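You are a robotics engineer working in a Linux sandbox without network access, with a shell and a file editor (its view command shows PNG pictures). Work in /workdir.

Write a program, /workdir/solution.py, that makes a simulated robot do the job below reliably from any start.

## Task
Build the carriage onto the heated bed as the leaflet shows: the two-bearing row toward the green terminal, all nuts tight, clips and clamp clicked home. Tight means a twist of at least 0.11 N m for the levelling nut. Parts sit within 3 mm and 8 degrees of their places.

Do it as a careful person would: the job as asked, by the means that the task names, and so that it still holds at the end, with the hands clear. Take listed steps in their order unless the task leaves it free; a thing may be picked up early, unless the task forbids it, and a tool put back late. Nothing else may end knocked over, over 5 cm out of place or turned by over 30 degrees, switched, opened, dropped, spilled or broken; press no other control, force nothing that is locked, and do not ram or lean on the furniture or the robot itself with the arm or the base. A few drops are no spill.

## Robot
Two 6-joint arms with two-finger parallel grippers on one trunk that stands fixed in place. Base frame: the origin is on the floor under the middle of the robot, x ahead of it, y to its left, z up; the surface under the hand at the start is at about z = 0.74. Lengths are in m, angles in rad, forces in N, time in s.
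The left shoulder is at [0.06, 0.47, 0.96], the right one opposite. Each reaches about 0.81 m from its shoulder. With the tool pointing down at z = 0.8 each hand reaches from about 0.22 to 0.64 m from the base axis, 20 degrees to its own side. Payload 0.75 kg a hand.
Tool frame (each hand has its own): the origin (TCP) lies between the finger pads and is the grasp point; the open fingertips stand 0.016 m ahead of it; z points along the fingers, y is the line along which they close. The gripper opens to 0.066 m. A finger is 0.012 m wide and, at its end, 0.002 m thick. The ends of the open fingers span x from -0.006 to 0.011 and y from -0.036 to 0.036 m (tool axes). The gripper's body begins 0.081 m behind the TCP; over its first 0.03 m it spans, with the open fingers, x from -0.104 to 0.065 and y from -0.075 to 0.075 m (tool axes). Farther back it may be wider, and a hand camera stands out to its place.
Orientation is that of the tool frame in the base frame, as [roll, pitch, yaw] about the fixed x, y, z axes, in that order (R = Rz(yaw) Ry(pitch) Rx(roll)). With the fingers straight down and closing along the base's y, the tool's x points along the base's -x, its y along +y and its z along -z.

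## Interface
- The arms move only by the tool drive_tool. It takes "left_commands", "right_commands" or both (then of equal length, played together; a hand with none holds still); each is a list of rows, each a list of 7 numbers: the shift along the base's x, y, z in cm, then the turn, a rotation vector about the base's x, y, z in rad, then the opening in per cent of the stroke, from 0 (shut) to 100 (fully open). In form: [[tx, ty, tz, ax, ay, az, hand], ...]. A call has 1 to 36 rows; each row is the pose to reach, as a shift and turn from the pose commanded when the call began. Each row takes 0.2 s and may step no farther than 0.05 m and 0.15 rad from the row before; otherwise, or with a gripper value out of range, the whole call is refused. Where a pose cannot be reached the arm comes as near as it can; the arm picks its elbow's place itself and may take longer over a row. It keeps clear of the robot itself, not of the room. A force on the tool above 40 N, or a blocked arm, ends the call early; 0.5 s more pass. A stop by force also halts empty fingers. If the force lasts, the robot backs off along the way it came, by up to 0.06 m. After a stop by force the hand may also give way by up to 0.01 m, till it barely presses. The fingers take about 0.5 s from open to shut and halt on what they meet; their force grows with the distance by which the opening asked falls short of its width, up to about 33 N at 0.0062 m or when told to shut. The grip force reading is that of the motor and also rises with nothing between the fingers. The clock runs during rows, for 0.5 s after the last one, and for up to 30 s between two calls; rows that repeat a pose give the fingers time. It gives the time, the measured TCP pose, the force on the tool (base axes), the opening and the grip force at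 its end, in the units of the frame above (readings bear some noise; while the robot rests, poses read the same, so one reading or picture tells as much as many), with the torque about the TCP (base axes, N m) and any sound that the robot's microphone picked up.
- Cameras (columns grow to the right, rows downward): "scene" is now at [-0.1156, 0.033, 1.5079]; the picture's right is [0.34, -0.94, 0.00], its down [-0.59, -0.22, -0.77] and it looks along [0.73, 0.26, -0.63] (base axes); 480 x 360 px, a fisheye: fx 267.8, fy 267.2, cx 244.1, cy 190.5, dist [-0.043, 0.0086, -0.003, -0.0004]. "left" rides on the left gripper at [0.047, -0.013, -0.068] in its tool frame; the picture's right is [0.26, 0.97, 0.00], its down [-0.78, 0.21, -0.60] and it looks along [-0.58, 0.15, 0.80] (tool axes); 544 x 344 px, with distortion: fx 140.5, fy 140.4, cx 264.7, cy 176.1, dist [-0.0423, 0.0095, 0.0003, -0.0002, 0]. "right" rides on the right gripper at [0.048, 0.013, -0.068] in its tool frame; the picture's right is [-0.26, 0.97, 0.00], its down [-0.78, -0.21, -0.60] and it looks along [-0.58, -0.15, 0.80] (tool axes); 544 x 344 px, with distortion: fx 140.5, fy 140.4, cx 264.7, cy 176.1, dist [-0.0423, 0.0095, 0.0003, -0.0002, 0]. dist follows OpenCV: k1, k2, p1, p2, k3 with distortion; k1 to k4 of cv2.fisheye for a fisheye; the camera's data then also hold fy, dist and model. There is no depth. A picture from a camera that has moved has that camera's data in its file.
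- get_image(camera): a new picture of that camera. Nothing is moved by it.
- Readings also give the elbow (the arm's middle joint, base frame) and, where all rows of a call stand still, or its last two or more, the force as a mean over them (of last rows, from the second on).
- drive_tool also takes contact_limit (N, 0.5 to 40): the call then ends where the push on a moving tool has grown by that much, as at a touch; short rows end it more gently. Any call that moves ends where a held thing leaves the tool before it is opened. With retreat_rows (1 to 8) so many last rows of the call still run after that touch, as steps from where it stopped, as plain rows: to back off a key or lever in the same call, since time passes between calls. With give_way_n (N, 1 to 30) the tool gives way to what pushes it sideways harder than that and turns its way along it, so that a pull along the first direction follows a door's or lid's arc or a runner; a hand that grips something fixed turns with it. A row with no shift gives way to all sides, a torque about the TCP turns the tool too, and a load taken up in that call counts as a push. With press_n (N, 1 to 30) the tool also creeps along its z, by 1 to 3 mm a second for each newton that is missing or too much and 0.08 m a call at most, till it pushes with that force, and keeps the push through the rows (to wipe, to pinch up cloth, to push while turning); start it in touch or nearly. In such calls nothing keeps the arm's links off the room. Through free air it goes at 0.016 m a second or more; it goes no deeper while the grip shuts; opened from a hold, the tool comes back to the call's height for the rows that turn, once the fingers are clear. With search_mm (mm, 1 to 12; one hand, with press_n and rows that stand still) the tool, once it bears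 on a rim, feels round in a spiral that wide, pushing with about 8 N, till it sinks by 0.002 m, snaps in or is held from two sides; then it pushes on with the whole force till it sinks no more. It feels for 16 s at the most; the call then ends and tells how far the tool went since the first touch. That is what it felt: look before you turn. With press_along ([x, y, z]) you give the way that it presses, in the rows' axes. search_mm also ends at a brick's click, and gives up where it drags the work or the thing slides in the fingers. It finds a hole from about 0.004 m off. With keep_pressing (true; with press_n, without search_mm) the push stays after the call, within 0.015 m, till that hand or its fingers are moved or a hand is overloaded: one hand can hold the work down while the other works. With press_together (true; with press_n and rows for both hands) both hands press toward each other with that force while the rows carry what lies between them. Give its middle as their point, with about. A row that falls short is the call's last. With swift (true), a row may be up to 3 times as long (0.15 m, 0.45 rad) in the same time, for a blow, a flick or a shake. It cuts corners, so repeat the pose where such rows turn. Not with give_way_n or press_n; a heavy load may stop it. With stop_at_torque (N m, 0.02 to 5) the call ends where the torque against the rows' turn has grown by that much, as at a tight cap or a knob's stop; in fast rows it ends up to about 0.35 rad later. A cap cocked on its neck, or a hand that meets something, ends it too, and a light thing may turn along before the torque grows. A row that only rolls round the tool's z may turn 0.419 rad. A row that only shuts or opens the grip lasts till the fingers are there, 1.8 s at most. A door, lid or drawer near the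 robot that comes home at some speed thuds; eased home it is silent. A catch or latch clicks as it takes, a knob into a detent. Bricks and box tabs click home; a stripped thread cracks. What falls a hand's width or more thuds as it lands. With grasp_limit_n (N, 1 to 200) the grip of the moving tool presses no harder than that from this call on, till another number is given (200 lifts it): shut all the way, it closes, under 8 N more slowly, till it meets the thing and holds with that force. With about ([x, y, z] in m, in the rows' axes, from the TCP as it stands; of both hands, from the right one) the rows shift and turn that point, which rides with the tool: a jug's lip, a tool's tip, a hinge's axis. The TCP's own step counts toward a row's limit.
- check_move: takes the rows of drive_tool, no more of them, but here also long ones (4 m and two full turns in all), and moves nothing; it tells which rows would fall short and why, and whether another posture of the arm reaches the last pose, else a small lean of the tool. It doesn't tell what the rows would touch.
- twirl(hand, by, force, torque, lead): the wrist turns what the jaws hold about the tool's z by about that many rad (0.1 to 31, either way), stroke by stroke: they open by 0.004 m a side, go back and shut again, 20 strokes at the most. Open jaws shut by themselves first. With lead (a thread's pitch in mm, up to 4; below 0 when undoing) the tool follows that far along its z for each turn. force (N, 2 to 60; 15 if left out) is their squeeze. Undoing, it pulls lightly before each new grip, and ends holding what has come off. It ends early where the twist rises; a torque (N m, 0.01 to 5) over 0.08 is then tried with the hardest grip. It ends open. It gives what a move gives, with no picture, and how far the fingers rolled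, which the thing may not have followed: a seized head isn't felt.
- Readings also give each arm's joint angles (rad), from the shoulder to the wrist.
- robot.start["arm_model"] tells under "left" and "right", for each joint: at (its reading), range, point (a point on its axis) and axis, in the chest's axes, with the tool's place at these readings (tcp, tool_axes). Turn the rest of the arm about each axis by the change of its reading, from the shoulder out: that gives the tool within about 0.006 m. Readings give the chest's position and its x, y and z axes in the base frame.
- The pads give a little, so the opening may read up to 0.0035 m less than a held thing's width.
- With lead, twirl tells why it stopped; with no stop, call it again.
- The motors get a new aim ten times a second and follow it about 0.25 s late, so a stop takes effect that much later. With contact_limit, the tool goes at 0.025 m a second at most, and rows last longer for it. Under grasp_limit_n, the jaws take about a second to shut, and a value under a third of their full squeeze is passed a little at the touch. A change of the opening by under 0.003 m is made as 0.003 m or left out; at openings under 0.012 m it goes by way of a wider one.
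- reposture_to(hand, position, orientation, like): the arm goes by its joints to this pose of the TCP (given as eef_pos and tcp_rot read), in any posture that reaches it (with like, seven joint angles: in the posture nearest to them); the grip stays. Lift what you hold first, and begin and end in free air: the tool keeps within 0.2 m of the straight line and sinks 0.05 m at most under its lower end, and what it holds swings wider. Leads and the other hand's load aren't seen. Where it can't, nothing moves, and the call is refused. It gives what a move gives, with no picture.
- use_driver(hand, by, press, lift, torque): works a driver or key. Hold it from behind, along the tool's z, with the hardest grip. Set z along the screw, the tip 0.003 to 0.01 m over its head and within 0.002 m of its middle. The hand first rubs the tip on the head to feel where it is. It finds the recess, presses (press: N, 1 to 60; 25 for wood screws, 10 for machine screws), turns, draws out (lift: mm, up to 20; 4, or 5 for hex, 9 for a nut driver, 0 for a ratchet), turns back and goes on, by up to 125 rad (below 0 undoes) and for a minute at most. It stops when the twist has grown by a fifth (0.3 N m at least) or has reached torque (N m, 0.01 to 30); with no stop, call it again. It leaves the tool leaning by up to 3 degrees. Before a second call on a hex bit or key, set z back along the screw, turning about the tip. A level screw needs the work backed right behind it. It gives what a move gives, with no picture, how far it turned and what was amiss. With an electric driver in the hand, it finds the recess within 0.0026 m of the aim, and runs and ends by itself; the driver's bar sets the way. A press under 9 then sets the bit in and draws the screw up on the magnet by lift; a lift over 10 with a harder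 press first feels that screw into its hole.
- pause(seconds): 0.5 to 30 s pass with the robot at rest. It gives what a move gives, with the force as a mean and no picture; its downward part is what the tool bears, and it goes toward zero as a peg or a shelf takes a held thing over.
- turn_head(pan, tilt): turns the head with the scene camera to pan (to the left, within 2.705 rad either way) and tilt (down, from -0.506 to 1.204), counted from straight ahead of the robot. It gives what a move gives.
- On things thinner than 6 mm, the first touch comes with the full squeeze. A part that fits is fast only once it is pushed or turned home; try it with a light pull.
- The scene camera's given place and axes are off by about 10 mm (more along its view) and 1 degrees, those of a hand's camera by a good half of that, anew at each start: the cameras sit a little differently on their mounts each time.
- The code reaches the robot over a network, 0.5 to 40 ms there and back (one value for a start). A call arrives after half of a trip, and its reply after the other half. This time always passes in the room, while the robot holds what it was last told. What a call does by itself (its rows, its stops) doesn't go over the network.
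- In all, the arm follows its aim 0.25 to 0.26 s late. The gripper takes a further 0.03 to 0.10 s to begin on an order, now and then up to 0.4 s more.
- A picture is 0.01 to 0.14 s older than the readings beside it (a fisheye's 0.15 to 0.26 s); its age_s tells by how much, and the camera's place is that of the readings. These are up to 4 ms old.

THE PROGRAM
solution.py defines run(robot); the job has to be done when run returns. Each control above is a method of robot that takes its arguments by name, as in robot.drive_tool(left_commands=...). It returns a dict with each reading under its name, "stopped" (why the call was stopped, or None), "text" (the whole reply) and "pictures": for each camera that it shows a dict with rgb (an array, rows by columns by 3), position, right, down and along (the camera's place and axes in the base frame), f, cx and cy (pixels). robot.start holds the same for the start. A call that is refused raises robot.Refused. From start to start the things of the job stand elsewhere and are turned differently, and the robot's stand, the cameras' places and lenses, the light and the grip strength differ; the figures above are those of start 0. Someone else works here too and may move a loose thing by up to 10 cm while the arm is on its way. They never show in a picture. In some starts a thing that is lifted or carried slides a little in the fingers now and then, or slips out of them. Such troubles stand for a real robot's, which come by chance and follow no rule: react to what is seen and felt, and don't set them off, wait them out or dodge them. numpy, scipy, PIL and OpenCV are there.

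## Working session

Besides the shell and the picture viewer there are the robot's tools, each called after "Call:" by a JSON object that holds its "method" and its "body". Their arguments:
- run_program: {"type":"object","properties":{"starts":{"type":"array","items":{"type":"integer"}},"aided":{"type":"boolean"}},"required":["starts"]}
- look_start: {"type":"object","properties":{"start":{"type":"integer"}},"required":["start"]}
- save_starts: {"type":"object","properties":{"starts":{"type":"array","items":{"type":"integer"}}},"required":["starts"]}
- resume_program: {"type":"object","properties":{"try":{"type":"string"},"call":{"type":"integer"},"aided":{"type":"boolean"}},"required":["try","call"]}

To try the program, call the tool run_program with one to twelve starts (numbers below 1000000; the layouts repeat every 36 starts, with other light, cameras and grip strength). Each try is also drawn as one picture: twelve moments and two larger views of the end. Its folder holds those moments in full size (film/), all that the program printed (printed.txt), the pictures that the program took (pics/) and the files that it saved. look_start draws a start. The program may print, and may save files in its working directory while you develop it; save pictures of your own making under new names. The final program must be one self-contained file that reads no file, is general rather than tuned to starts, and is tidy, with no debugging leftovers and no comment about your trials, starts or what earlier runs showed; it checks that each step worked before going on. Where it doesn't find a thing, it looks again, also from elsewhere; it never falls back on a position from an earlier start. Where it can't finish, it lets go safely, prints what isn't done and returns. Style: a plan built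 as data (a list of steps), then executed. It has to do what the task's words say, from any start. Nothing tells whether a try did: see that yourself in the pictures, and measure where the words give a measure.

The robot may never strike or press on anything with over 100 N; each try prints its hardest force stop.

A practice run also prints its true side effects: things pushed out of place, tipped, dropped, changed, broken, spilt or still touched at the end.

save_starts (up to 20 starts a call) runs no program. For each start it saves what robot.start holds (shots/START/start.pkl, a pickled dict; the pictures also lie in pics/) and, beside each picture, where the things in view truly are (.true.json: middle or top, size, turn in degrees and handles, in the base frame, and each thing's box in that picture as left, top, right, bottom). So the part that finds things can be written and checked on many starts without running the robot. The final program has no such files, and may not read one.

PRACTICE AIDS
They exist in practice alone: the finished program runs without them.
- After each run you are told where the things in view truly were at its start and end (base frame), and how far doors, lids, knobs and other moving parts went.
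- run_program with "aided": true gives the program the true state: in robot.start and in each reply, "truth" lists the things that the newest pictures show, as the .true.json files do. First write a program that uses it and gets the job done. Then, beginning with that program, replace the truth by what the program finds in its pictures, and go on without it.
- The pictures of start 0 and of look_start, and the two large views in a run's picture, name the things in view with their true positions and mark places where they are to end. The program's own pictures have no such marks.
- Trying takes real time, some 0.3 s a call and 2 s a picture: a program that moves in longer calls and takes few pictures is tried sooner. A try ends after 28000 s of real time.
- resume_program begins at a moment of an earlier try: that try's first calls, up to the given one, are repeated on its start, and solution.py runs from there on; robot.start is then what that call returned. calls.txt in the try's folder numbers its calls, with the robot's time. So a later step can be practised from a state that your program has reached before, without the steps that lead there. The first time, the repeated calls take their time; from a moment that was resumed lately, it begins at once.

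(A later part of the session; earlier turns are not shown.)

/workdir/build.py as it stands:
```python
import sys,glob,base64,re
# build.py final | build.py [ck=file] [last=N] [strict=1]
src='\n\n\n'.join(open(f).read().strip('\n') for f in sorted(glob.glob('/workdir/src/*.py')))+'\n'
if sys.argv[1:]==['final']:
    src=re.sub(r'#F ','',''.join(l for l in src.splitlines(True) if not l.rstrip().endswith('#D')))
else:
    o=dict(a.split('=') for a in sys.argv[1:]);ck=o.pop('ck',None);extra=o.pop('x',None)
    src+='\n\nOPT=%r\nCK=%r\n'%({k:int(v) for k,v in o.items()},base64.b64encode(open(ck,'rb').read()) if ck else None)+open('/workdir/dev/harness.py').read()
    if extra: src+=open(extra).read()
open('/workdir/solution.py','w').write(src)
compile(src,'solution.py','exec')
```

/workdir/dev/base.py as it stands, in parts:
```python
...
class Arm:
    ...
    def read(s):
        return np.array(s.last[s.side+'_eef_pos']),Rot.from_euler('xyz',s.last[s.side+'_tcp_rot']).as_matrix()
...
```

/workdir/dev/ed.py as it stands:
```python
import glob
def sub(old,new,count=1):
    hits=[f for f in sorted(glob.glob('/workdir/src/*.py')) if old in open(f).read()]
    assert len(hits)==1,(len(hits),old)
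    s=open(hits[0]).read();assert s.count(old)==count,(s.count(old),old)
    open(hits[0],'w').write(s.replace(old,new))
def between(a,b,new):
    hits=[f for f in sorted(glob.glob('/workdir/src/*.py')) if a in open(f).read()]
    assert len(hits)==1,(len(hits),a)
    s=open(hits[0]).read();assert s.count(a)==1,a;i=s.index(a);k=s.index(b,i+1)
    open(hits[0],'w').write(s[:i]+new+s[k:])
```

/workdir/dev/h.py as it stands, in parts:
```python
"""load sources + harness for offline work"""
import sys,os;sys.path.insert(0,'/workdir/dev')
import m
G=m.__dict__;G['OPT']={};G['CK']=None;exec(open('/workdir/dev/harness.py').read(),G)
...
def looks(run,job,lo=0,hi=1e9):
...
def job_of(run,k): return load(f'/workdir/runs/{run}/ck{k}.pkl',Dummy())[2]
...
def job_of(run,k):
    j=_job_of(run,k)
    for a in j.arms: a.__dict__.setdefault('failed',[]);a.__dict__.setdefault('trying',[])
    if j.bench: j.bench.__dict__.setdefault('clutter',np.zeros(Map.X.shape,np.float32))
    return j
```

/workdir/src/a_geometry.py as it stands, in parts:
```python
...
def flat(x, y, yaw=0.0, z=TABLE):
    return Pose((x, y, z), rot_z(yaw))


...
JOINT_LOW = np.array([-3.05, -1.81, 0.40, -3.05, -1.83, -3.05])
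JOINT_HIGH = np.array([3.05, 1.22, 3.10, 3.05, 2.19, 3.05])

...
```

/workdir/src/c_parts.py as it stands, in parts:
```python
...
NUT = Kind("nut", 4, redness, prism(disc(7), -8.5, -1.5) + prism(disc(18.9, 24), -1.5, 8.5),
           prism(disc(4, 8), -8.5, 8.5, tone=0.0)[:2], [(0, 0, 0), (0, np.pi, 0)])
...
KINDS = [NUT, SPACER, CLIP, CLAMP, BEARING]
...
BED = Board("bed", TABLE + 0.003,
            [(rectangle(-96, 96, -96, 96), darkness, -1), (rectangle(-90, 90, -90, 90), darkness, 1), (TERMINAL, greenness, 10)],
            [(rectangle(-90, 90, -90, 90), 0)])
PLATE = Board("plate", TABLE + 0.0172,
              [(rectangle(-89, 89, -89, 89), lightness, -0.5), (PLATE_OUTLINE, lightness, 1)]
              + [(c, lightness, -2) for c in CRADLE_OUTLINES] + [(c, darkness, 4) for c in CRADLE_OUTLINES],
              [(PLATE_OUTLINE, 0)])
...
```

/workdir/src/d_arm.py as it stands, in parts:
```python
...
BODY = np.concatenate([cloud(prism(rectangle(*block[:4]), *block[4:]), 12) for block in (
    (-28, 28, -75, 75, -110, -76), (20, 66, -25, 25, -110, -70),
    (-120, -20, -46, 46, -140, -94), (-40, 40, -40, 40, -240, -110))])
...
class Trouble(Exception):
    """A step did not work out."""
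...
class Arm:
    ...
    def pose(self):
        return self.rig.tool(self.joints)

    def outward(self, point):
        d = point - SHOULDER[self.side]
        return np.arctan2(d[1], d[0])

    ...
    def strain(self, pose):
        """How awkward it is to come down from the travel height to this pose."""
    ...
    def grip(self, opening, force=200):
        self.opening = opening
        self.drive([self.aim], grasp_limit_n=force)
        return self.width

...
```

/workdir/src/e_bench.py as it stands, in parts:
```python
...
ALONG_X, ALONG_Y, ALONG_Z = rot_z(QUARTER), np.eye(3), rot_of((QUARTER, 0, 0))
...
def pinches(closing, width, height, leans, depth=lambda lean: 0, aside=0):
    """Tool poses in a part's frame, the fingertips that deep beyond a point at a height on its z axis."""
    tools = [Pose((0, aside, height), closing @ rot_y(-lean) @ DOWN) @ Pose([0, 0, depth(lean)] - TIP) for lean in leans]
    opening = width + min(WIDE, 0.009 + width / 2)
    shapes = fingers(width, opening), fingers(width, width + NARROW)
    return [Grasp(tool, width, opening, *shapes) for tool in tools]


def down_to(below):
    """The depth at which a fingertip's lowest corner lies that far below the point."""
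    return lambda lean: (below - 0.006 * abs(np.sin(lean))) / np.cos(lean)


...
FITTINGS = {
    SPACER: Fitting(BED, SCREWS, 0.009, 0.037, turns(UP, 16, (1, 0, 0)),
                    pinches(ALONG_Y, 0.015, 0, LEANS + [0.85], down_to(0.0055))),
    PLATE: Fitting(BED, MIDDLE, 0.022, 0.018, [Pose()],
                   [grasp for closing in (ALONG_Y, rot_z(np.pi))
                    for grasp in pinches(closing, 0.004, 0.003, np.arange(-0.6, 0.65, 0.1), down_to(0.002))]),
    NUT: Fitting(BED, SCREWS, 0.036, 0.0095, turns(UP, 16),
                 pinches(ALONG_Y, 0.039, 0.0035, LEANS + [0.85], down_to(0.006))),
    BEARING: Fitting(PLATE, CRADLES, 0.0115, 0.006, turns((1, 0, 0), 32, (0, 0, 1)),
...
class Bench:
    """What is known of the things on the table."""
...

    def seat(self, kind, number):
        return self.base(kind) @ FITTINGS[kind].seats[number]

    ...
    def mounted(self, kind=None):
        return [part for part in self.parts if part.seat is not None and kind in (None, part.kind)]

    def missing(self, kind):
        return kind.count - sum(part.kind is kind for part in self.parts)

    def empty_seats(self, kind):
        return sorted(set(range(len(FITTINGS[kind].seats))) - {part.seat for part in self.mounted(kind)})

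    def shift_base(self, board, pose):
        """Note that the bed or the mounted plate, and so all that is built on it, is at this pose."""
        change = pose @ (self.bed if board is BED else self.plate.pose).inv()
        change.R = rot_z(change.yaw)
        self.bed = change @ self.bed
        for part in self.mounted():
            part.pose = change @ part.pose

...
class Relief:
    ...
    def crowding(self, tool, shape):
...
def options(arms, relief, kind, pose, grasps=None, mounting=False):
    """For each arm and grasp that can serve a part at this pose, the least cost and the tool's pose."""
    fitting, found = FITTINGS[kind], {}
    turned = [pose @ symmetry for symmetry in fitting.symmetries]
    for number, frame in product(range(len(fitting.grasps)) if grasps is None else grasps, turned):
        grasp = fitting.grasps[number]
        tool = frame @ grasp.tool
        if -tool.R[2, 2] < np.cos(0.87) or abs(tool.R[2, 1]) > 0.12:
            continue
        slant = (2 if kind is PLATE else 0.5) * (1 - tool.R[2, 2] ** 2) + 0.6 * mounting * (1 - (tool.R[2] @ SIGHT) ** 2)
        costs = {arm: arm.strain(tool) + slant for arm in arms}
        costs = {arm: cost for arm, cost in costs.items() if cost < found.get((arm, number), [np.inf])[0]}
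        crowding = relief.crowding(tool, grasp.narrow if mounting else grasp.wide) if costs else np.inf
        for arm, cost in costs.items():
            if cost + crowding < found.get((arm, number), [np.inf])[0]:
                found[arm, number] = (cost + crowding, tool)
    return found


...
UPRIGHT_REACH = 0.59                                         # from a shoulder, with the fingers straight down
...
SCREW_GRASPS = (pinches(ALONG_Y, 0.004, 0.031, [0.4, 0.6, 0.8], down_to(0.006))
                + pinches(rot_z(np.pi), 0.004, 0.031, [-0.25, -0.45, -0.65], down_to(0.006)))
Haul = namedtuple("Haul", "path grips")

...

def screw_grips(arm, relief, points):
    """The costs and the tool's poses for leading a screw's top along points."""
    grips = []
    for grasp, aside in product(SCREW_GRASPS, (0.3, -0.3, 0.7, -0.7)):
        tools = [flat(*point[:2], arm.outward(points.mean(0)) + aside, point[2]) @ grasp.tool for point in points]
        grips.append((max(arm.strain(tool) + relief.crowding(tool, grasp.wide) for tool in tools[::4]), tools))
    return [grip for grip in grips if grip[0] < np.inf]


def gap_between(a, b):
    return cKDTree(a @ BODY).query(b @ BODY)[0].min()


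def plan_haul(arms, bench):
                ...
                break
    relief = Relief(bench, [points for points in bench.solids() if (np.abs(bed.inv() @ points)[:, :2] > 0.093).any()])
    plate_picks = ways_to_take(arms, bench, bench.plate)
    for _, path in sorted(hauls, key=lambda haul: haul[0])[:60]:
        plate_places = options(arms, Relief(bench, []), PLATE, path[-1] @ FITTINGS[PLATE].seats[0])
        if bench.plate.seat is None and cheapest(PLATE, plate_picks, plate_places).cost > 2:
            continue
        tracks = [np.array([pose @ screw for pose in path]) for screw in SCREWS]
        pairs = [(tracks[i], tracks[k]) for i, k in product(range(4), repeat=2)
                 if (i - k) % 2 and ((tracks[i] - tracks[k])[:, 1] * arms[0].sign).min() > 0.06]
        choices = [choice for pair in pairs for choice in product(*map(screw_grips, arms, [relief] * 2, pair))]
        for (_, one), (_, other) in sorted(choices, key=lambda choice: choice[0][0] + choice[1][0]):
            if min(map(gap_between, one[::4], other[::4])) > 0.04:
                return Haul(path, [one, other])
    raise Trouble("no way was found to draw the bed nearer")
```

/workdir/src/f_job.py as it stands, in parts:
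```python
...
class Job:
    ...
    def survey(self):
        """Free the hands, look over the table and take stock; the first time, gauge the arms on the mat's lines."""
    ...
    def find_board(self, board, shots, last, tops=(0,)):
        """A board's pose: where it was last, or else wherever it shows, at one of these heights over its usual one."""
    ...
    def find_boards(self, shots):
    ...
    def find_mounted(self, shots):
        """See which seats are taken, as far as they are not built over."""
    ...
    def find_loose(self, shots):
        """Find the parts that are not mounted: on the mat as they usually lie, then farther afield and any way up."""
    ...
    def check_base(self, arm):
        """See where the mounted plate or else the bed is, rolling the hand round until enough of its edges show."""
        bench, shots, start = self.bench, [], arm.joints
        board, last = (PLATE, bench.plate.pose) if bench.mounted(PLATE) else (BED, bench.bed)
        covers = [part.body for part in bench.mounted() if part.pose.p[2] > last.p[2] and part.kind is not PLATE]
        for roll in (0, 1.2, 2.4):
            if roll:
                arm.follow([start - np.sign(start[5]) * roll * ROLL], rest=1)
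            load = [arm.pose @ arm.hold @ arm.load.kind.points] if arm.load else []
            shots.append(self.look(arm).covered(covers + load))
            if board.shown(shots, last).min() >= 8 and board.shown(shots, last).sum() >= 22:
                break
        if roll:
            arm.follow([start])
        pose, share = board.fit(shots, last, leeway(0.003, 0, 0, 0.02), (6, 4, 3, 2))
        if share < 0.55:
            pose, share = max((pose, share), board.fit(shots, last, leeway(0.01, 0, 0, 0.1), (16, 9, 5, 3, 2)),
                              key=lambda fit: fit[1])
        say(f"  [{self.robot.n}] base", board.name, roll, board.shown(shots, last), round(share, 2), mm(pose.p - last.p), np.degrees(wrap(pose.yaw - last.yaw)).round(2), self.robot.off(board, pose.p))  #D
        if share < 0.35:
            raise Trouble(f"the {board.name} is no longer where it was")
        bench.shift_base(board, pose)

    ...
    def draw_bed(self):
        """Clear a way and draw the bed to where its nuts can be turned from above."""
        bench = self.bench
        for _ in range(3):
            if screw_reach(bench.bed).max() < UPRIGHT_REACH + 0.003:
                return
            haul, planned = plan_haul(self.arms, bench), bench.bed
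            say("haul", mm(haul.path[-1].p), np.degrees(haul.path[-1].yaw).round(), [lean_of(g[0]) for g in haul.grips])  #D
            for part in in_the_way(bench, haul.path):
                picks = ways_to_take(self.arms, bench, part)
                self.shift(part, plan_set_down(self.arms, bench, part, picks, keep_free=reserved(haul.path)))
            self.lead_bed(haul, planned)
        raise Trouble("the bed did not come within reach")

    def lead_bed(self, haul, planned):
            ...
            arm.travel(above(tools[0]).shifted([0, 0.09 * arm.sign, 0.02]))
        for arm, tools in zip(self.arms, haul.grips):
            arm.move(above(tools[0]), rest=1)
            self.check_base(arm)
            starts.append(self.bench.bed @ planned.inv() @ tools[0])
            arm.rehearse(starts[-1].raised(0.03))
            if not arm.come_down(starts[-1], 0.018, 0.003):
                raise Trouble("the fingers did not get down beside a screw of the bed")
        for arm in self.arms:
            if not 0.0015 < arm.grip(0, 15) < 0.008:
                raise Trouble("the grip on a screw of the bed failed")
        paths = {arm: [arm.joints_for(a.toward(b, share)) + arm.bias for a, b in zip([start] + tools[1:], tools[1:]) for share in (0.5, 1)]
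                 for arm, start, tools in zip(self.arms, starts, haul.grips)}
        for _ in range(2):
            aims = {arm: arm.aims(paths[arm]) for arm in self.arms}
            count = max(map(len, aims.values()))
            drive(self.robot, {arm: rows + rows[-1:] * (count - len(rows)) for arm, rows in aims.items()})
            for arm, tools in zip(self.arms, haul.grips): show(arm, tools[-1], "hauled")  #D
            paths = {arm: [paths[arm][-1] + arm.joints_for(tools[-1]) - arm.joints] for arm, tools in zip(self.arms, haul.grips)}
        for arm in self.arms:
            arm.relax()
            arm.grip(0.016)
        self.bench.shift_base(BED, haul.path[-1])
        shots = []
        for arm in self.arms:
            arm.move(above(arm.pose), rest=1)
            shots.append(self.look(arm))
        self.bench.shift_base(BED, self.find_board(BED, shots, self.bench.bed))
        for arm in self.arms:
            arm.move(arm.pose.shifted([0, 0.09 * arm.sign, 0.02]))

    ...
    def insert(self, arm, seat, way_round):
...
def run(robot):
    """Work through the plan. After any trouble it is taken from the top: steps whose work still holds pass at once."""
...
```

```bash
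cd /workdir; cat > /tmp/e.py <<'E'
import sys,re;sys.path.insert(0,'/workdir/dev')
from ed import *
sub("JOINT_HIGH = np.array([3.05, 1.22,","JOINT_HIGH = np.array([3.05, 1.245,")
sub("(20, 66, -25, 25, -110, -70)","(20, 62, -25, 25, -110, -70)")
sub("""LEANS + [0.85], down_to(0.0055))),""","""LEANS + [0.85], down_to(0.0055)),
                    pinches(ALONG_X, 0.015, 0.002, [0.95], down_to(0.0055), aside=-0.003)),""")
sub("""LEANS + [0.85], down_to(0.006))),""","""LEANS + [0.85], down_to(0.006)),
                 pinches(ALONG_X, 0.037, 0.0035, [0.95], down_to(0.006), aside=-0.009)),""")
sub("np.cos(0.87) or","np.cos(0.87 if FITTINGS[kind].clicks else 0.97) or")
sub("0.87 if FITTINGS[kind].clicks","0.87 if fitting.clicks")
# leading the bed by screws or nuts
sub("""Haul = namedtuple("Haul", "path grips")""","""NUT_GRASPS = pinches(ALONG_Y, 0.039, 0.037, [0.2, 0.4, 0.6, 0.8], down_to(0.004))
Haul = namedtuple("Haul", "path grasps tools")""")
between("def screw_grips(","def gap_between",'''def screw_grips(arm, relief, points, grasps):
    """The costs, the grasps and the tool's poses for leading a screw's top along points."""
    grips = []
    for grasp, aside in product(grasps, (0.3, -0.3, 0.7, -0.7)):
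        tools = [flat(*point[:2], arm.outward(points.mean(0)) + aside, point[2]) @ grasp.tool for point in points]
        grips.append((max(arm.strain(tool) + relief.crowding(tool, grasp.wide) for tool in tools[::4]), grasp, tools))
    return [grip for grip in grips if grip[0] < np.inf]


''')
between("        pairs = [(tracks[i], tracks[k])",'    raise Trouble("no way was found to draw','''        grips = [[screw_grips(arm, relief, track, SCREW_GRASPS if seat in bench.empty_seats(NUT) else NUT_GRASPS)
                  for seat, track in enumerate(tracks)] for arm in arms]
        pairs = [pair for i, k in product(range(4), repeat=2) for pair in product(grips[0][i], grips[1][k])
                 if (i - k) % 2 and ((tracks[i] - tracks[k])[:, 1] * arms[0].sign).min() > 0.06]
        for pair in sorted(pairs, key=lambda pair: pair[0][0] + pair[1][0]):
            _, grasps, tools = zip(*pair)
            if min(map(gap_between, tools[0][::4], tools[1][::4])) > 0.04:
                return Haul(path, grasps, tools)
''')
s=open('/workdir/src/f_job.py').read().replace('haul.grips','haul.tools');open('/workdir/src/f_job.py','w').write(s)
sub("""        for arm, tools in zip(self.arms, haul.tools):
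            arm.opening = 0.02
""","""        for arm, grasp, tools in zip(self.arms, haul.grasps, haul.tools):
            arm.opening = grasp.width + 0.016
""")
sub("""        for arm in self.arms:
            if not 0.0015 < arm.grip(0, 15) < 0.008:""","""        for arm, grasp in zip(self.arms, haul.grasps):
            if not -0.0028 < arm.grip(0, 15) - grasp.width < 0.004:""")
sub("            arm.grip(0.016)\n","            arm.grip(arm.width + 0.012)\n")
sub("< UPRIGHT_REACH + 0.003:","< UPRIGHT_REACH + (0.012 if bench.mounted() else 0.003):")
sub("""        self.bench.shift_base(BED, self.find_board(BED, shots, self.bench.bed))
""","""        board, pose = self.bench.top_board()
        self.bench.shift_base(board, self.find_board(board, shots, pose, [pose.p[2] - board.top]))
""")
sub("board, last = (PLATE, bench.plate.pose) if bench.mounted(PLATE) else (BED, bench.bed)","board, last = bench.top_board()")
sub("""    def seat(self, kind, number):""","""    def top_board(self):
        return (PLATE, self.plate.pose) if self.mounted(PLATE) else (BED, self.bed)

    def seat(self, kind, number):""")
E
python3 /tmp/e.py; python3 build.py
cat > dev/t_sv.py <<'E'
"""offline: survey's stock on recorded tours.  args: run[:ck:lo:hi]"""
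import sys;sys.path.insert(0,'/workdir/dev')
from h import *
import time
for a in sys.argv[1:]:
    run,*r=a.split(':');t0=time.time()
    job=job_of(run,int(r[0]) if r else 1);L=[]
    G['say']=lambda *x:L.append(' '.join(map(str,x)))
    if r: S=list(looks(run,job,int(r[1]),int(r[2])).values())
    else: S=sum(survey(run).values(),[]);job.bench=Bench(job.bench.mat)
    n=[0];Job.view=lambda s,p,k:(n.__setitem__(0,n[0]+1),S if k>1 else [])[1]
    job.find_boards(S);job.find_mounted(S);job.find_loose(S);b=job.bench
    print(a,'views',n[0],'missing',[k.name for k in KINDS if b.missing(k)],'mounted',len(b.mounted()),'clutter',int((b.clutter>0).sum()),f'{time.time()-t0:.0f}s',flush=True)
    if os.environ.get('V') or n[0]: print('\n'.join(l[:170] for l in L if os.environ.get('V') or l.startswith('stock') and 'seat' not in l))
E
python3 dev/t_sv.py 044_start2 044_start8:16:885:956 044_start9:9:285:360 & python3 dev/t_sv.py 044_start{1,3,5,7,8,9,13} 039_start{0,6,10,30} > /tmp/o.txt; wait; cat /tmp/o.txt
```

```text
044_start2 views 12 missing ['clip'] mounted 0 clutter 9408 24s
stock rack [0.94, 0.86, 0.94]
stock nut 4 [(0.99, 639.5, -198.4, ''), (0.99, 338.6, -244.0, ''), (0.99, 504.2, -132.2, ''), (0.98, 360.3, 8.1, '')]
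stock spacer 4 [(0.95, 387.8, 288.8, ''), (0.94, 394.4, 179.7, ''), (0.92, 323.8, 226.3, ''), (0.91, 311.5, 188.5, '')]
stock clip 3 [(0.97, 623.2, -112.9, ''), (0.76, 622.5, 41.1, ''), (0.7, 286.2, -178.1, ''), (0.67, 643.1, -99.1, ''), (0.67, 639.5, -95.8, ''), (0.62, 613.3, -130.0, '')]
stock clamp 1 [(0.98, 403.4, 136.7, ''), (0.74, 409.6, 135.4, '')]
stock spacer 2 [(0.95, 558.6, -389.4, ''), (0.92, 323.8, 226.3, ''), (0.91, 311.5, 188.5, ''), (0.87, 421.8, -381.6, ''), (0.65, 331.2, -255.7, '')]
stock close spacer 0.92 [323.8 226.3 749. ] 
stock clip 2 [(0.84, 640.1, -327.3, ''), (0.76, 622.5, 41.1, ''), (0.7, 286.2, -178.1, ''), (0.69, 641.8, -123.9, ''), (0.67, 641.8, -123.2, ''), (0.63, 306.4, -198.6, ''
stock close clip 0.84 [ 641.  -328.3  747. ] 
stock close clip 0.78 [623.3  41.1 751. ] 
stock close clip 0.91 [ 290.7 -178.8  747. ] 
stock close clip 0.69 [ 641.7 -123.8  747. ] 
stock close clip 0.69 [ 641.7 -124.   747. ] 
044_start8:16:885:956 views 0 missing [] mounted 11 clutter 11096 9s
044_start9:9:285:360 views 0 missing [] mounted 7 clutter 11061 8s
044_start1 views 0 missing [] mounted 0 clutter 8699 13s
044_start3 views 0 missing [] mounted 0 clutter 10875 11s
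044_start5 views 0 missing [] mounted 0 clutter 12699 12s
044_start7 views 0 missing [] mounted 0 clutter 9246 11s
044_start8 views 0 missing [] mounted 0 clutter 11440 13s
044_start9 views 0 missing [] mounted 0 clutter 10411 12s
044_start13 views 0 missing [] mounted 0 clutter 9349 11s
039_start0 views 0 missing [] mounted 0 clutter 10413 12s
039_start6 views 0 missing [] mounted 0 clutter 8690 11s
039_start10 views 7 missing [] mounted 0 clutter 9635 21s
stock rack [0.92, 0.86, 0.89]
stock nut 4 [(0.99, 607.1, -233.0, ''), (0.99, 408.8, -307.3, ''), (0.99, 571.5, -303.0, ''), (0.99, 526.4, -194.2, '')]
stock spacer 4 [(0.96, 395.6, 84.5, ''), (0.95, 442.6, 125.1, ''), (0.95, 419.9, 22.4, ''), (0.95, 353.2, -95.5, ''), (0.6, 574.2, -313.9, '')]
stock clip 3 [(0.99, 366.6, -0.8, ''), (0.98, 416.7, -73.8, ''), (0.91, 701.7, -315.5, ''), (0.68, 354.6, 21.1, ''), (0.62, 420.8, -54.4, ''), (0.61, 381.4, -19.7, '')]
stock clamp 1 [(0.99, 333.9, -52.8, '')]
stock clip 1 [(0.91, 700.9, -315.8, ''), (0.62, 412.4, -98.4, '')]
stock close clip 0.91 [ 701.3 -315.8  747. ] 
039_start30 views 10 missing ['clip'] mounted 0 clutter 11480 24s
stock rack [0.85, 0.9, 0.91]
stock nut 4 [(0.99, 562.0, -180.0, ''), (0.99, 527.9, -330.8, ''), (0.99, 592.0, -319.5, ''), (0.98, 289.6, -262.7, '')]
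stock spacer 4 [(0.95, 373.3, 60.9, ''), (0.94, 273.5, 215.1, ''), (0.93, 323.6, 93.4, ''), (0.92, 272.7, 2.2, ''), (0.64, 537.5, -327.3, '')]
stock clip 3 [(0.99, 374.8, 207.6, ''), (0.98, 385.9, 8.8, ''), (0.8, 640.3, -154.3, ''), (0.64, 385.9, 228.8, ''), (0.6, 409.9, 7.1, '')]
stock clamp 1 [(0.96, 302.6, -63.6, '')]
stock clip 1 [(0.8, 640.3, -154.3, ''), (0.64, 380.3, 231.2, ''), (0.63, 385.8, 228.4, ''), (0.6, 636.4, -136.1, '')]
stock close clip 0.67 [ 639.7 -154.   747. ] 
stock close clip 0.63 [386.1 228.5 747. ] 
stock close clip 0.65 [385.3 228.9 747. ] 
stock close clip 0.62 [ 636.9 -137.3  754.5] 
```

```bash
cd /workdir; ls; wc src/*.py; cat build.py
```

```text
build.py
dev
lay.py
old
pics
runs
shots
solution.py
src
src_bak1
src_bak2
start0
tl.py
  139   566  4354 src/a_geometry.py
  288  1697 13190 src/b_pictures.py
  335  2199 16993 src/c_parts.py
  257  1555 12681 src/d_arm.py
  366  2508 19997 src/e_bench.py
  585  3477 31435 src/f_job.py
 1970 12002 98650 total
import sys,glob,base64,re
# build.py final | build.py [ck=file] [last=N] [strict=1]
src='\n\n\n'.join(open(f).read().strip('\n') for f in sorted(glob.glob('/workdir/src/*.py')))+'\n'
if sys.argv[1:]==['final']:
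    src=re.sub(r'#F ','',''.join(l for l in src.splitlines(True) if not l.rstrip().endswith('#D')))
else:
    o=dict(a.split('=') for a in sys.argv[1:]);ck=o.pop('ck',None);extra=o.pop('x',None)
    src+='\n\nOPT=%r\nCK=%r\n'%({k:int(v) for k,v in o.items()},base64.b64encode(open(ck,'rb').read()) if ck else None)+open('/workdir/dev/harness.py').read()
    if extra: src+=open(extra).read()
open('/workdir/solution.py','w').write(src)
compile(src,'solution.py','exec')
```

```bash
cd /workdir; cat src/a_geometry.py src/b_pictures.py
```

```text
from collections import Counter, namedtuple
from copy import copy
from itertools import product

import cv2
import numpy as np
from scipy.ndimage import gaussian_filter1d
from scipy.optimize import linear_sum_assignment
from scipy.spatial import cKDTree
from scipy.spatial.transform import Rotation

# ---------------------------------------------------------------- geometry

TABLE = 0.74
UP = np.array([0.0, 0.0, 1.0])
DOWN = np.diag([-1.0, 1.0, -1.0])          # tool axes with the fingers straight down


def rot_z(a):
    c, s = np.cos(a), np.sin(a)
    return np.array([[c, -s, 0], [s, c, 0], [0, 0, 1.0]])


def rot_y(a):
    c, s = np.cos(a), np.sin(a)
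    return np.array([[c, 0, s], [0, 1.0, 0], [-s, 0, c]])


def rot_of(vector):
    return cv2.Rodrigues(np.asarray(vector, float))[0]


def vector_of(R):
    return Rotation.from_matrix(R).as_rotvec()


def wrap(a, period=2 * np.pi):
    return (a + period / 2) % period - period / 2


def norm(v):
    return np.linalg.norm(v, axis=-1)


def heading(a):
    return np.array([np.cos(a), np.sin(a), 0.0])


class Pose:
    """A place p and axes R (as columns); `a @ b` chains poses or maps points."""

    def __init__(self, p=(0, 0, 0), R=None):
        self.p = np.array(p, float)
        self.R = np.eye(3) if R is None else np.array(R, float)

    def __matmul__(self, other):
        if isinstance(other, Pose):
            return Pose(self.p + self.R @ other.p, self.R @ other.R)
        return np.asarray(other, float) @ self.R.T + self.p

    def inv(self):
        return Pose(-self.R.T @ self.p, self.R.T)

    def shifted(self, d):
        return Pose(self.p + d, self.R)

    def raised(self, h):
        return Pose(self.p + h * UP, self.R)

    def turned(self, vector, about=None):
        Q = rot_of(vector)
        about = self.p if about is None else np.asarray(about, float)
        return Pose(about + Q @ (self.p - about), Q @ self.R)

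    def toward(self, other, share):
        turn = rot_of(share * vector_of(other.R @ self.R.T))
        return Pose(self.p + share * (other.p - self.p), turn @ self.R)

    @property
    def yaw(self):
        return np.arctan2(self.R[1, 0], self.R[0, 0])


def flat(x, y, yaw=0.0, z=TABLE):
    return Pose((x, y, z), rot_z(yaw))


def leeway(level, height, tilt, turn):
    """Rows of shift and turn by which a pose may be off, each as large as is likely."""
    sizes = np.array([level, level, height, tilt, tilt, turn], float)
    return np.diag(sizes)[sizes > 0]


def nudged(pose, motion):
    return pose.turned(motion[3:]).shifted(motion[:3])


def tool_pose(p, yaw, lean=0.0, toward=None):
    """Fingers down at p, the camera looking along yaw, the tips leaning toward a heading."""
    toward = yaw if toward is None else toward
    return Pose(p, rot_of(lean * heading(toward - np.pi / 2)) @ rot_z(yaw) @ DOWN)


# ---------------------------------------------------------------- arm kinematics

SHOULDER = {"left": np.array([0.06, 0.47, 0.96]), "right": np.array([0.06, -0.47, 0.96])}
UPPER_ARM, FOREARM, HAND = np.array([0.0595, 0.0, 0.3]), 0.3, 0.1998
JOINT_LOW = np.array([-3.05, -1.81, 0.40, -3.05, -1.83, -3.05])
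JOINT_HIGH = np.array([3.05, 1.245, 3.10, 3.05, 2.19, 3.05])


def forward(side, q):
    upper = rot_z(q[0]) @ rot_y(q[1])
    fore = upper @ rot_y(q[2])
    R = fore @ rot_z(q[3]) @ rot_y(q[4]) @ rot_z(q[5])
    return Pose(SHOULDER[side] + upper @ UPPER_ARM + fore[:, 2] * FOREARM + R[:, 2] * HAND, R)


def inverse(side, pose):
    """Joint angles (elbow up, wrist bent down) for a tool pose, or None."""
    w = pose.p - pose.R[:, 2] * HAND - SHOULDER[side]
    upper, crank = norm(UPPER_ARM), np.arctan2(UPPER_ARM[0], UPPER_ARM[2])
    c = (w @ w - upper ** 2 - FOREARM ** 2) / (2 * upper * FOREARM)
    if abs(c) > 1:
        return None
    bend = np.arccos(c)
    waist = np.arctan2(w[1], w[0])
    lift = (np.arctan2(norm(w[:2]), w[2]) - crank
            - np.arctan2(FOREARM * np.sin(bend), upper + FOREARM * c))
    M = (rot_z(waist) @ rot_y(lift + bend + crank)).T @ pose.R
    return np.array([waist, lift, bend + crank, np.arctan2(M[1, 2], M[0, 2]),
                     np.arccos(np.clip(M[2, 2], -1, 1)), np.arctan2(M[2, 1], -M[2, 0])])


def read_pose(reply, side):
    R = Rotation.from_euler("xyz", reply[side + "_tcp_rot"]).as_matrix()
    return Pose(reply[side + "_eef_pos"], R)


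# ---------------------------------------------------------------- pictures

MAT_SIZE = np.array([0.38, 0.58])
GRID_STEP, GRID_MARGIN = 0.05, 0.0046
MAT_COLOUR = np.array([78.0, 114.0, 84.0])


def given_pose(picture):
    u, _, v = np.linalg.svd(np.array([picture[k] for k in ("right", "down", "along")], float).T)
    return Pose(picture["position"], u @ v)


class Shot:
    """A picture with its lens and the camera's pose."""

    def __init__(self, picture, pose=None, joints=None):
        self.raw = np.asarray(picture["rgb"], np.uint8)
        self.rgb = self.raw.astype(np.float32)
        self.pose = pose or given_pose(picture)
        self.joints = joints
        self.fisheye = picture["model"] == "fisheye"
        self.f = np.array([picture["f"], picture["fy"]], float)
        self.c = np.array([picture["cx"], picture["cy"]], float) - 0.5
        self.dist = np.array(picture["dist"], float)
        self.size = np.array(self.raw.shape[1::-1])
        self.hidden = np.zeros(self.raw.shape[:2], bool)

    def project(self, points, pose=None):
        pose = pose or self.pose
        c = (points - pose.p) @ pose.R
        n = np.clip(c[..., :2] / np.maximum(c[..., 2:], 1e-4), -4, 4)
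        k, r2 = self.dist, (n * n).sum(-1, keepdims=True) + 1e-12
        if self.fisheye:
            a = np.arctan(np.sqrt(r2))
            n = n * a * (1 + k[0] * a ** 2 + k[1] * a ** 4 + k[2] * a ** 6 + k[3] * a ** 8) / np.sqrt(r2)
        else:
            p = k[[3, 2]]
            n = n * (1 + k[0] * r2 + k[1] * r2 ** 2 + 2 * (n * p).sum(-1, keepdims=True)) + p * r2
        return n * self.f + self.c

    def rays(self, uv):
        K = np.array([[self.f[0], 0, self.c[0]], [0, self.f[1], self.c[1]], [0, 0, 1]])
        uv = np.asarray(uv, float).reshape(-1, 1, 2)
        if self.fisheye:
            n = cv2.fisheye.undistortPoints(uv, K, self.dist)
        else:
            n = cv2.undistortPointsIter(uv, K, self.dist, None, None, (3, 40, 1e-7))
        return np.c_[n.reshape(-1, 2), np.ones(len(uv))] @ self.pose.R.T

    def on_plane(self, uv, z):
        d = self.rays(uv)
        return self.pose.p + d * (z - self.pose.p[2]) / np.minimum(d[:, 2:], -1e-3)

    def inside(self, uv, margin=2):
        return ((uv > margin) & (uv < self.size - 1 - margin)).all(-1)

    def hide(self, points):
        """Mark what a convex body covers."""
        points = points[((points - self.pose.p) @ self.pose.R)[:, 2] > 0.004]
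        if len(points):
            mask, hull = self.hidden.astype(np.uint8), cv2.convexHull(np.round(self.project(points)).astype(np.int32))
            self.hidden = cv2.polylines(cv2.fillConvexPoly(mask, hull, 1), [hull], True, 1, 5) > 0

    def covered(self, bodies):
        """A copy in which these convex bodies are marked."""
        shot = copy(self)
        for points in bodies:
            shot.hide(points)
        return shot

    def shows(self, points):
        uv = self.project(points)
        u, v = np.moveaxis(np.clip(np.round(uv), 0, self.size - 1).astype(int), -1, 0)
        return self.inside(uv) & ~self.hidden[v, u] & ((points - self.pose.p) @ self.pose.R[:, 2] > 0.01)

    @staticmethod
    def sample(image, uv):
        flat_uv = uv.reshape(-1, 2).astype(np.float32)
        count = len(flat_uv)
        padded = np.zeros((count // 512 + 1, 512, 2), np.float32)
        padded.reshape(-1, 2)[:count] = flat_uv
        out = cv2.remap(image, padded, None, cv2.INTER_LINEAR, borderMode=cv2.BORDER_REPLICATE)
        return out.reshape((-1,) + image.shape[2:])[:count].reshape(uv.shape[:-1] + image.shape[2:])

    def profiles(self, image, ends, reach, along=8):
        """Mean profiles of an image across short pieces of line, `ends` being (n, 2, 3)."""
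        share = (np.arange(along)[:, None] + 0.5) / along
        uv = self.project(ends[:, :1] + share * (ends[:, 1:] - ends[:, :1]))
        way = uv[:, -1] - uv[:, 0]
        normal = way[:, ::-1] * [-1, 1] / (norm(way)[:, None] + 1e-9)
        offsets = np.arange(-reach - 3, reach + 3.01, 0.5)
        spots = uv[:, :, None] + normal[:, None, None] * offsets[:, None]
        return self.sample(image, spots).mean(1), offsets, normal

    def balance(self, mat):
        """Scale the colours so that the mat has its reference colour; False if it is hardly seen."""
        x, y = np.meshgrid(np.arange(0.02, 0.37, 0.006), np.arange(0.02, 0.57, 0.006))
        uv = self.project(mat @ np.c_[x.ravel(), y.ravel(), 0 * x.ravel()])
        uv = uv[self.inside(uv)]
        raw = self.raw.astype(np.float32)
        colours = self.sample(cv2.GaussianBlur(raw, (0, 0), 1.5), uv)
        r, g, b = colours.T
        green = colours[(g > 1.08 * r) & (g > 1.05 * b) & (g > 35) & (g < 2.4 * r) & (b > 0.55 * r)]
        if len(green) < 60:
            return False
        gain = (MAT_COLOUR / np.median(green, 0)).astype(np.float32)
        glare = np.clip((raw - 235) / 15, 0, 1) * (raw.min(2, keepdims=True) > 90)
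        self.rgb = raw * (gain + (gain.max() - gain) * glare)
        return True

    def mat_mask(self):
        smooth = cv2.GaussianBlur(self.rgb, (0, 0), 1.2) / MAT_COLOUR.astype(np.float32) + 0.02
        r, g, b = smooth.transpose(2, 0, 1)
        return (np.abs(r / g - 1) < 0.16) & (np.abs(b / g - 1) < 0.14) & (g > 0.5) & (g < 1.6)


def peaks(response, offsets):
    """Sub-pixel offset, height and index of each row's peak, and whether it is a true peak."""
    rows = np.arange(len(response))
    j = 6 + np.argmax(response[:, 6:-6], 1)
    a, b, c = response[rows, j - 1], response[rows, j], response[rows, j + 1]
    shift = 0.25 * (a - c) / np.minimum(a - 2 * b + c, -1e-9)
    return offsets[j] + np.clip(shift, -0.25, 0.25), b, j, (b >= a) & (b >= c)


def pieces(a, b, length):
    """The line from a to b cut into pieces of about that length, as (n, 2, 3)."""
    points = np.linspace(a, b, max(1, int(round(norm(np.subtract(b, a)) / length))) + 1)
    return np.stack([points[:-1], points[1:]], 1)


def outline(corners, length):
    return np.concatenate([pieces(a, b, length) for a, b in zip(corners, np.roll(corners, -1, 0))])


class Marks:
    """Where pieces of a model's lines were found in one picture."""

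    def __init__(self, shot, points, world, offset, normal, weight=1.0):
        self.shot, self.points, self.normal = shot, points, normal
        self.weight = np.broadcast_to(weight, offset.shape)
        self.uv = shot.project(world) + offset[:, None] * normal

    def errors(self, pose, camera=None):
        miss = self.shot.project(pose @ self.points, camera) - self.uv
        return (miss * self.normal).sum(1) * self.weight


def solve(errors, x, spread, scale, rounds=6):
    """Robust Gauss-Newton; x has a prior of that spread around zero."""
    x = np.array(x, float)
    for _ in range(rounds):
        r = errors(x)
        J = np.stack([(errors(x + 1e-5 * e) - r) / 1e-5 for e in np.eye(len(x))], 1)
        w = 1 / (1 + (r / scale) ** 2) / scale ** 2
        H = J.T @ (J * w[:, None]) + np.diag(1 / np.square(spread))
        step = np.linalg.solve(H, -J.T @ (r * w) - x / np.square(spread))
        x += step
        if np.abs(step).max() < 1e-5:
            break
    return x


# ---------------------------------------------------------------- the mat as a gauge for the arms

MAT_BORDER = outline(np.array([[0, 0, 0], [1, 0, 0], [1, 1, 0], [0, 1, 0]]) * [*MAT_SIZE, 0], 0.02)
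MAT_GRID = np.concatenate(
    [pieces((x, 0.0171, 0), (x, 0.5671, 0), 0.025) for x in GRID_MARGIN + GRID_STEP * np.arange(1, 8)]
    + [pieces((0.0171, y, 0), (0.3671, y, 0), 0.025) for y in GRID_MARGIN + GRID_STEP * np.arange(1, 12)])


def in_view(shot, pose, ends, farthest, shortest=5):
    world = pose @ ends
    uv = shot.project(world)
    keep = (shot.inside(uv, 4).all(1) & (norm(world.mean(1) - shot.pose.p) < farthest)
            & (norm(uv[:, 1] - uv[:, 0]) > shortest))
    return ends[keep], world[keep]


def border_marks(shot, mat, reach):
    """The mat's edge against the wooden table."""
    ends, world = in_view(shot, mat, MAT_BORDER, 0.45, 3)
    colours, offsets, normal = shot.profiles(shot.rgb, world, reach)
    inward = shot.project(world.mean(1) * 0.99 + 0.01 * (mat @ [*MAT_SIZE / 2, 0])) - shot.project(world.mean(1))
    flip = (inward * normal).sum(1) > 0
    colours[flip], normal[flip] = colours[flip, ::-1], -normal[flip]
    r, g, b = np.moveaxis(colours + 1, 2, 0)
    is_mat = (g > 1.2 * r) & (g > 1.15 * b) & (g > 50)
    is_wood = (r > 1.05 * g) & (r < 1.6 * g) & (g > 1.25 * b) & (r > 120)
    response = gaussian_filter1d(r, 1.5, order=1) * np.roll(is_mat, 6, 1) * np.roll(is_wood, -5, 1)
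    offset, height, _, found = peaks(response, offsets)
    k = found & (height > 4)
    return Marks(shot, ends[k].mean(1), world[k].mean(1), offset[k], normal[k], 0.4)


def grid_marks(shot, mat, reach):
    """The faint lines printed on the mat."""
    if not hasattr(shot, "ridges"):
        clear = cv2.erode(shot.mat_mask().astype(np.uint8), np.ones((5, 5))).astype(np.float32)
        level = np.log(shot.rgb.sum(2) + 10)
        around = cv2.GaussianBlur(level * clear, (0, 0), 3.5) / (cv2.GaussianBlur(clear, (0, 0), 3.5) + 1e-6)
        shot.ridges = np.dstack([(level - around) * clear, clear]).astype(np.float16)
    ends, world = in_view(shot, mat, MAT_GRID, 0.26, 8)
    both, offsets, normal = shot.profiles(shot.ridges.astype(np.float32), world, reach, 24)
    offset, height, j, found = peaks(gaussian_filter1d(both[..., 0], 1.8), offsets)
    clear = np.take_along_axis(both[..., 1], j[:, None] + np.arange(-4, 5), 1).min(1) > 0.75
    k = found & clear & (height > 0.005)
    return Marks(shot, ends[k].mean(1), world[k].mean(1), offset[k], normal[k], np.minimum(height[k] / 0.02, 1))


def find_mat(shot):
    """The mat's pose from a scene picture, to a centimetre or two, or None."""
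    step = 0.004
    x, y = np.meshgrid(np.arange(0.1, 0.9, step), np.arange(-0.6, 0.6, step), indexing="ij")
    r, g, b = np.moveaxis(shot.sample(shot.rgb, shot.project(np.dstack([x, y, 0 * x + TABLE]))), 2, 0)
    green = ((g > 1.12 * r) & (g > 1.08 * b) & (g > 35)).astype(np.float32)
    best = (0.2, None)
    size = np.round(MAT_SIZE / step).astype(int)
    for yaw in np.radians(np.arange(-12, 13, 2)):
        turn = cv2.getRotationMatrix2D((green.shape[1] / 2, green.shape[0] / 2), -np.degrees(yaw), 1)
        turned = cv2.warpAffine(green, turn, green.shape[::-1])
        fill = cv2.matchTemplate(turned, np.ones(size, np.float32), cv2.TM_CCORR) / size.prod()
        if fill.max() > best[0]:
            rows, cols = np.nonzero(fill > 0.997 * fill.max())
            col, row = cv2.invertAffineTransform(turn) @ [cols.mean(), rows.mean(), 1]
            best = (fill.max(), flat(0.1 + (row - 0.5) * step, -0.6 + (col - 0.5) * step, yaw))
    return best[1]


class Calibration:
    """An arm's joint offsets, its sag, its stand's lean and its camera's seat on the hand."""

    SPREAD = np.r_[0.02, 0.01, 0.01, 0.05, 0.05, 0.05, [0.008] * 3, 0.005, 0.005, 0.012,
                   0.005, 0.005, [0.002] * 3, 0.003, 0.003]

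    def __init__(self, side, picture, tool):
        self.side, self.nominal = side, tool.inv() @ given_pose(picture)
        self.set(np.zeros(len(self.SPREAD)))

    def set(self, x):
        self.x = x
        self.mount = Pose(self.nominal.p + self.nominal.R @ x[9:12], self.nominal.R @ rot_of(x[6:9]))
        self.stand = Pose().turned([x[12], x[13], 0], SHOULDER[self.side]).shifted(x[14:17])

    def offsets(self, q):
        load = np.sin([q[1] + 0.2, q[1] + q[2]])
        return self.x[:6] + [0, self.x[17] * load[0], self.x[18] * load[1], 0, 0, 0]

    def tool(self, joints):
        return self.stand @ forward(self.side, joints + self.offsets(joints))

    def camera(self, joints):
        return self.tool(joints) @ self.mount

    def joints_for(self, pose):
        q = inverse(self.side, self.stand.inv() @ pose)
        return None if q is None else q - self.offsets(q)


def calibrate(rigs, shots, rough_mat, reaches=(45, 25, 12, 6, 5, 3, 2, 2)):
    """Fit the arms' calibrations and the mat's pose to the mat's lines; gives the mat and the share that fits."""
    spread = np.concatenate([rig.SPREAD for rig in rigs] + [[0.03, 0.03, 0.05]])

    def unpack(x):
        for rig, part in zip(rigs, np.split(x[:-3], len(rigs))):
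            rig.set(part)
        return flat(*(rough_mat.p[:2] + x[-3:-1]), rough_mat.yaw + x[-1])

    def errors(x):
        mat = unpack(x)
        return np.concatenate([m.errors(mat, rig.camera(m.shot.joints)) for rig, m in marks])

    x = np.concatenate([rig.x for rig in rigs] + [np.zeros(3)])
    for reach in reaches:
        mat, marks = unpack(x), []
        for rig in rigs:
            for shot in shots[rig.side]:
                shot.pose = rig.camera(shot.joints)
                if reach > 10:
                    shot.balance(mat)
                marks.append((rig, border_marks(shot, mat, reach)))
                if reach < 6:
                    marks.append((rig, grid_marks(shot, mat, reach)))
        x = solve(errors, x, spread, max(0.25, reach / 10), 4)
    good = np.abs(errors(x)) < 0.5
    return unpack(x), good.mean() if good.sum() > 200 else 0.0
```

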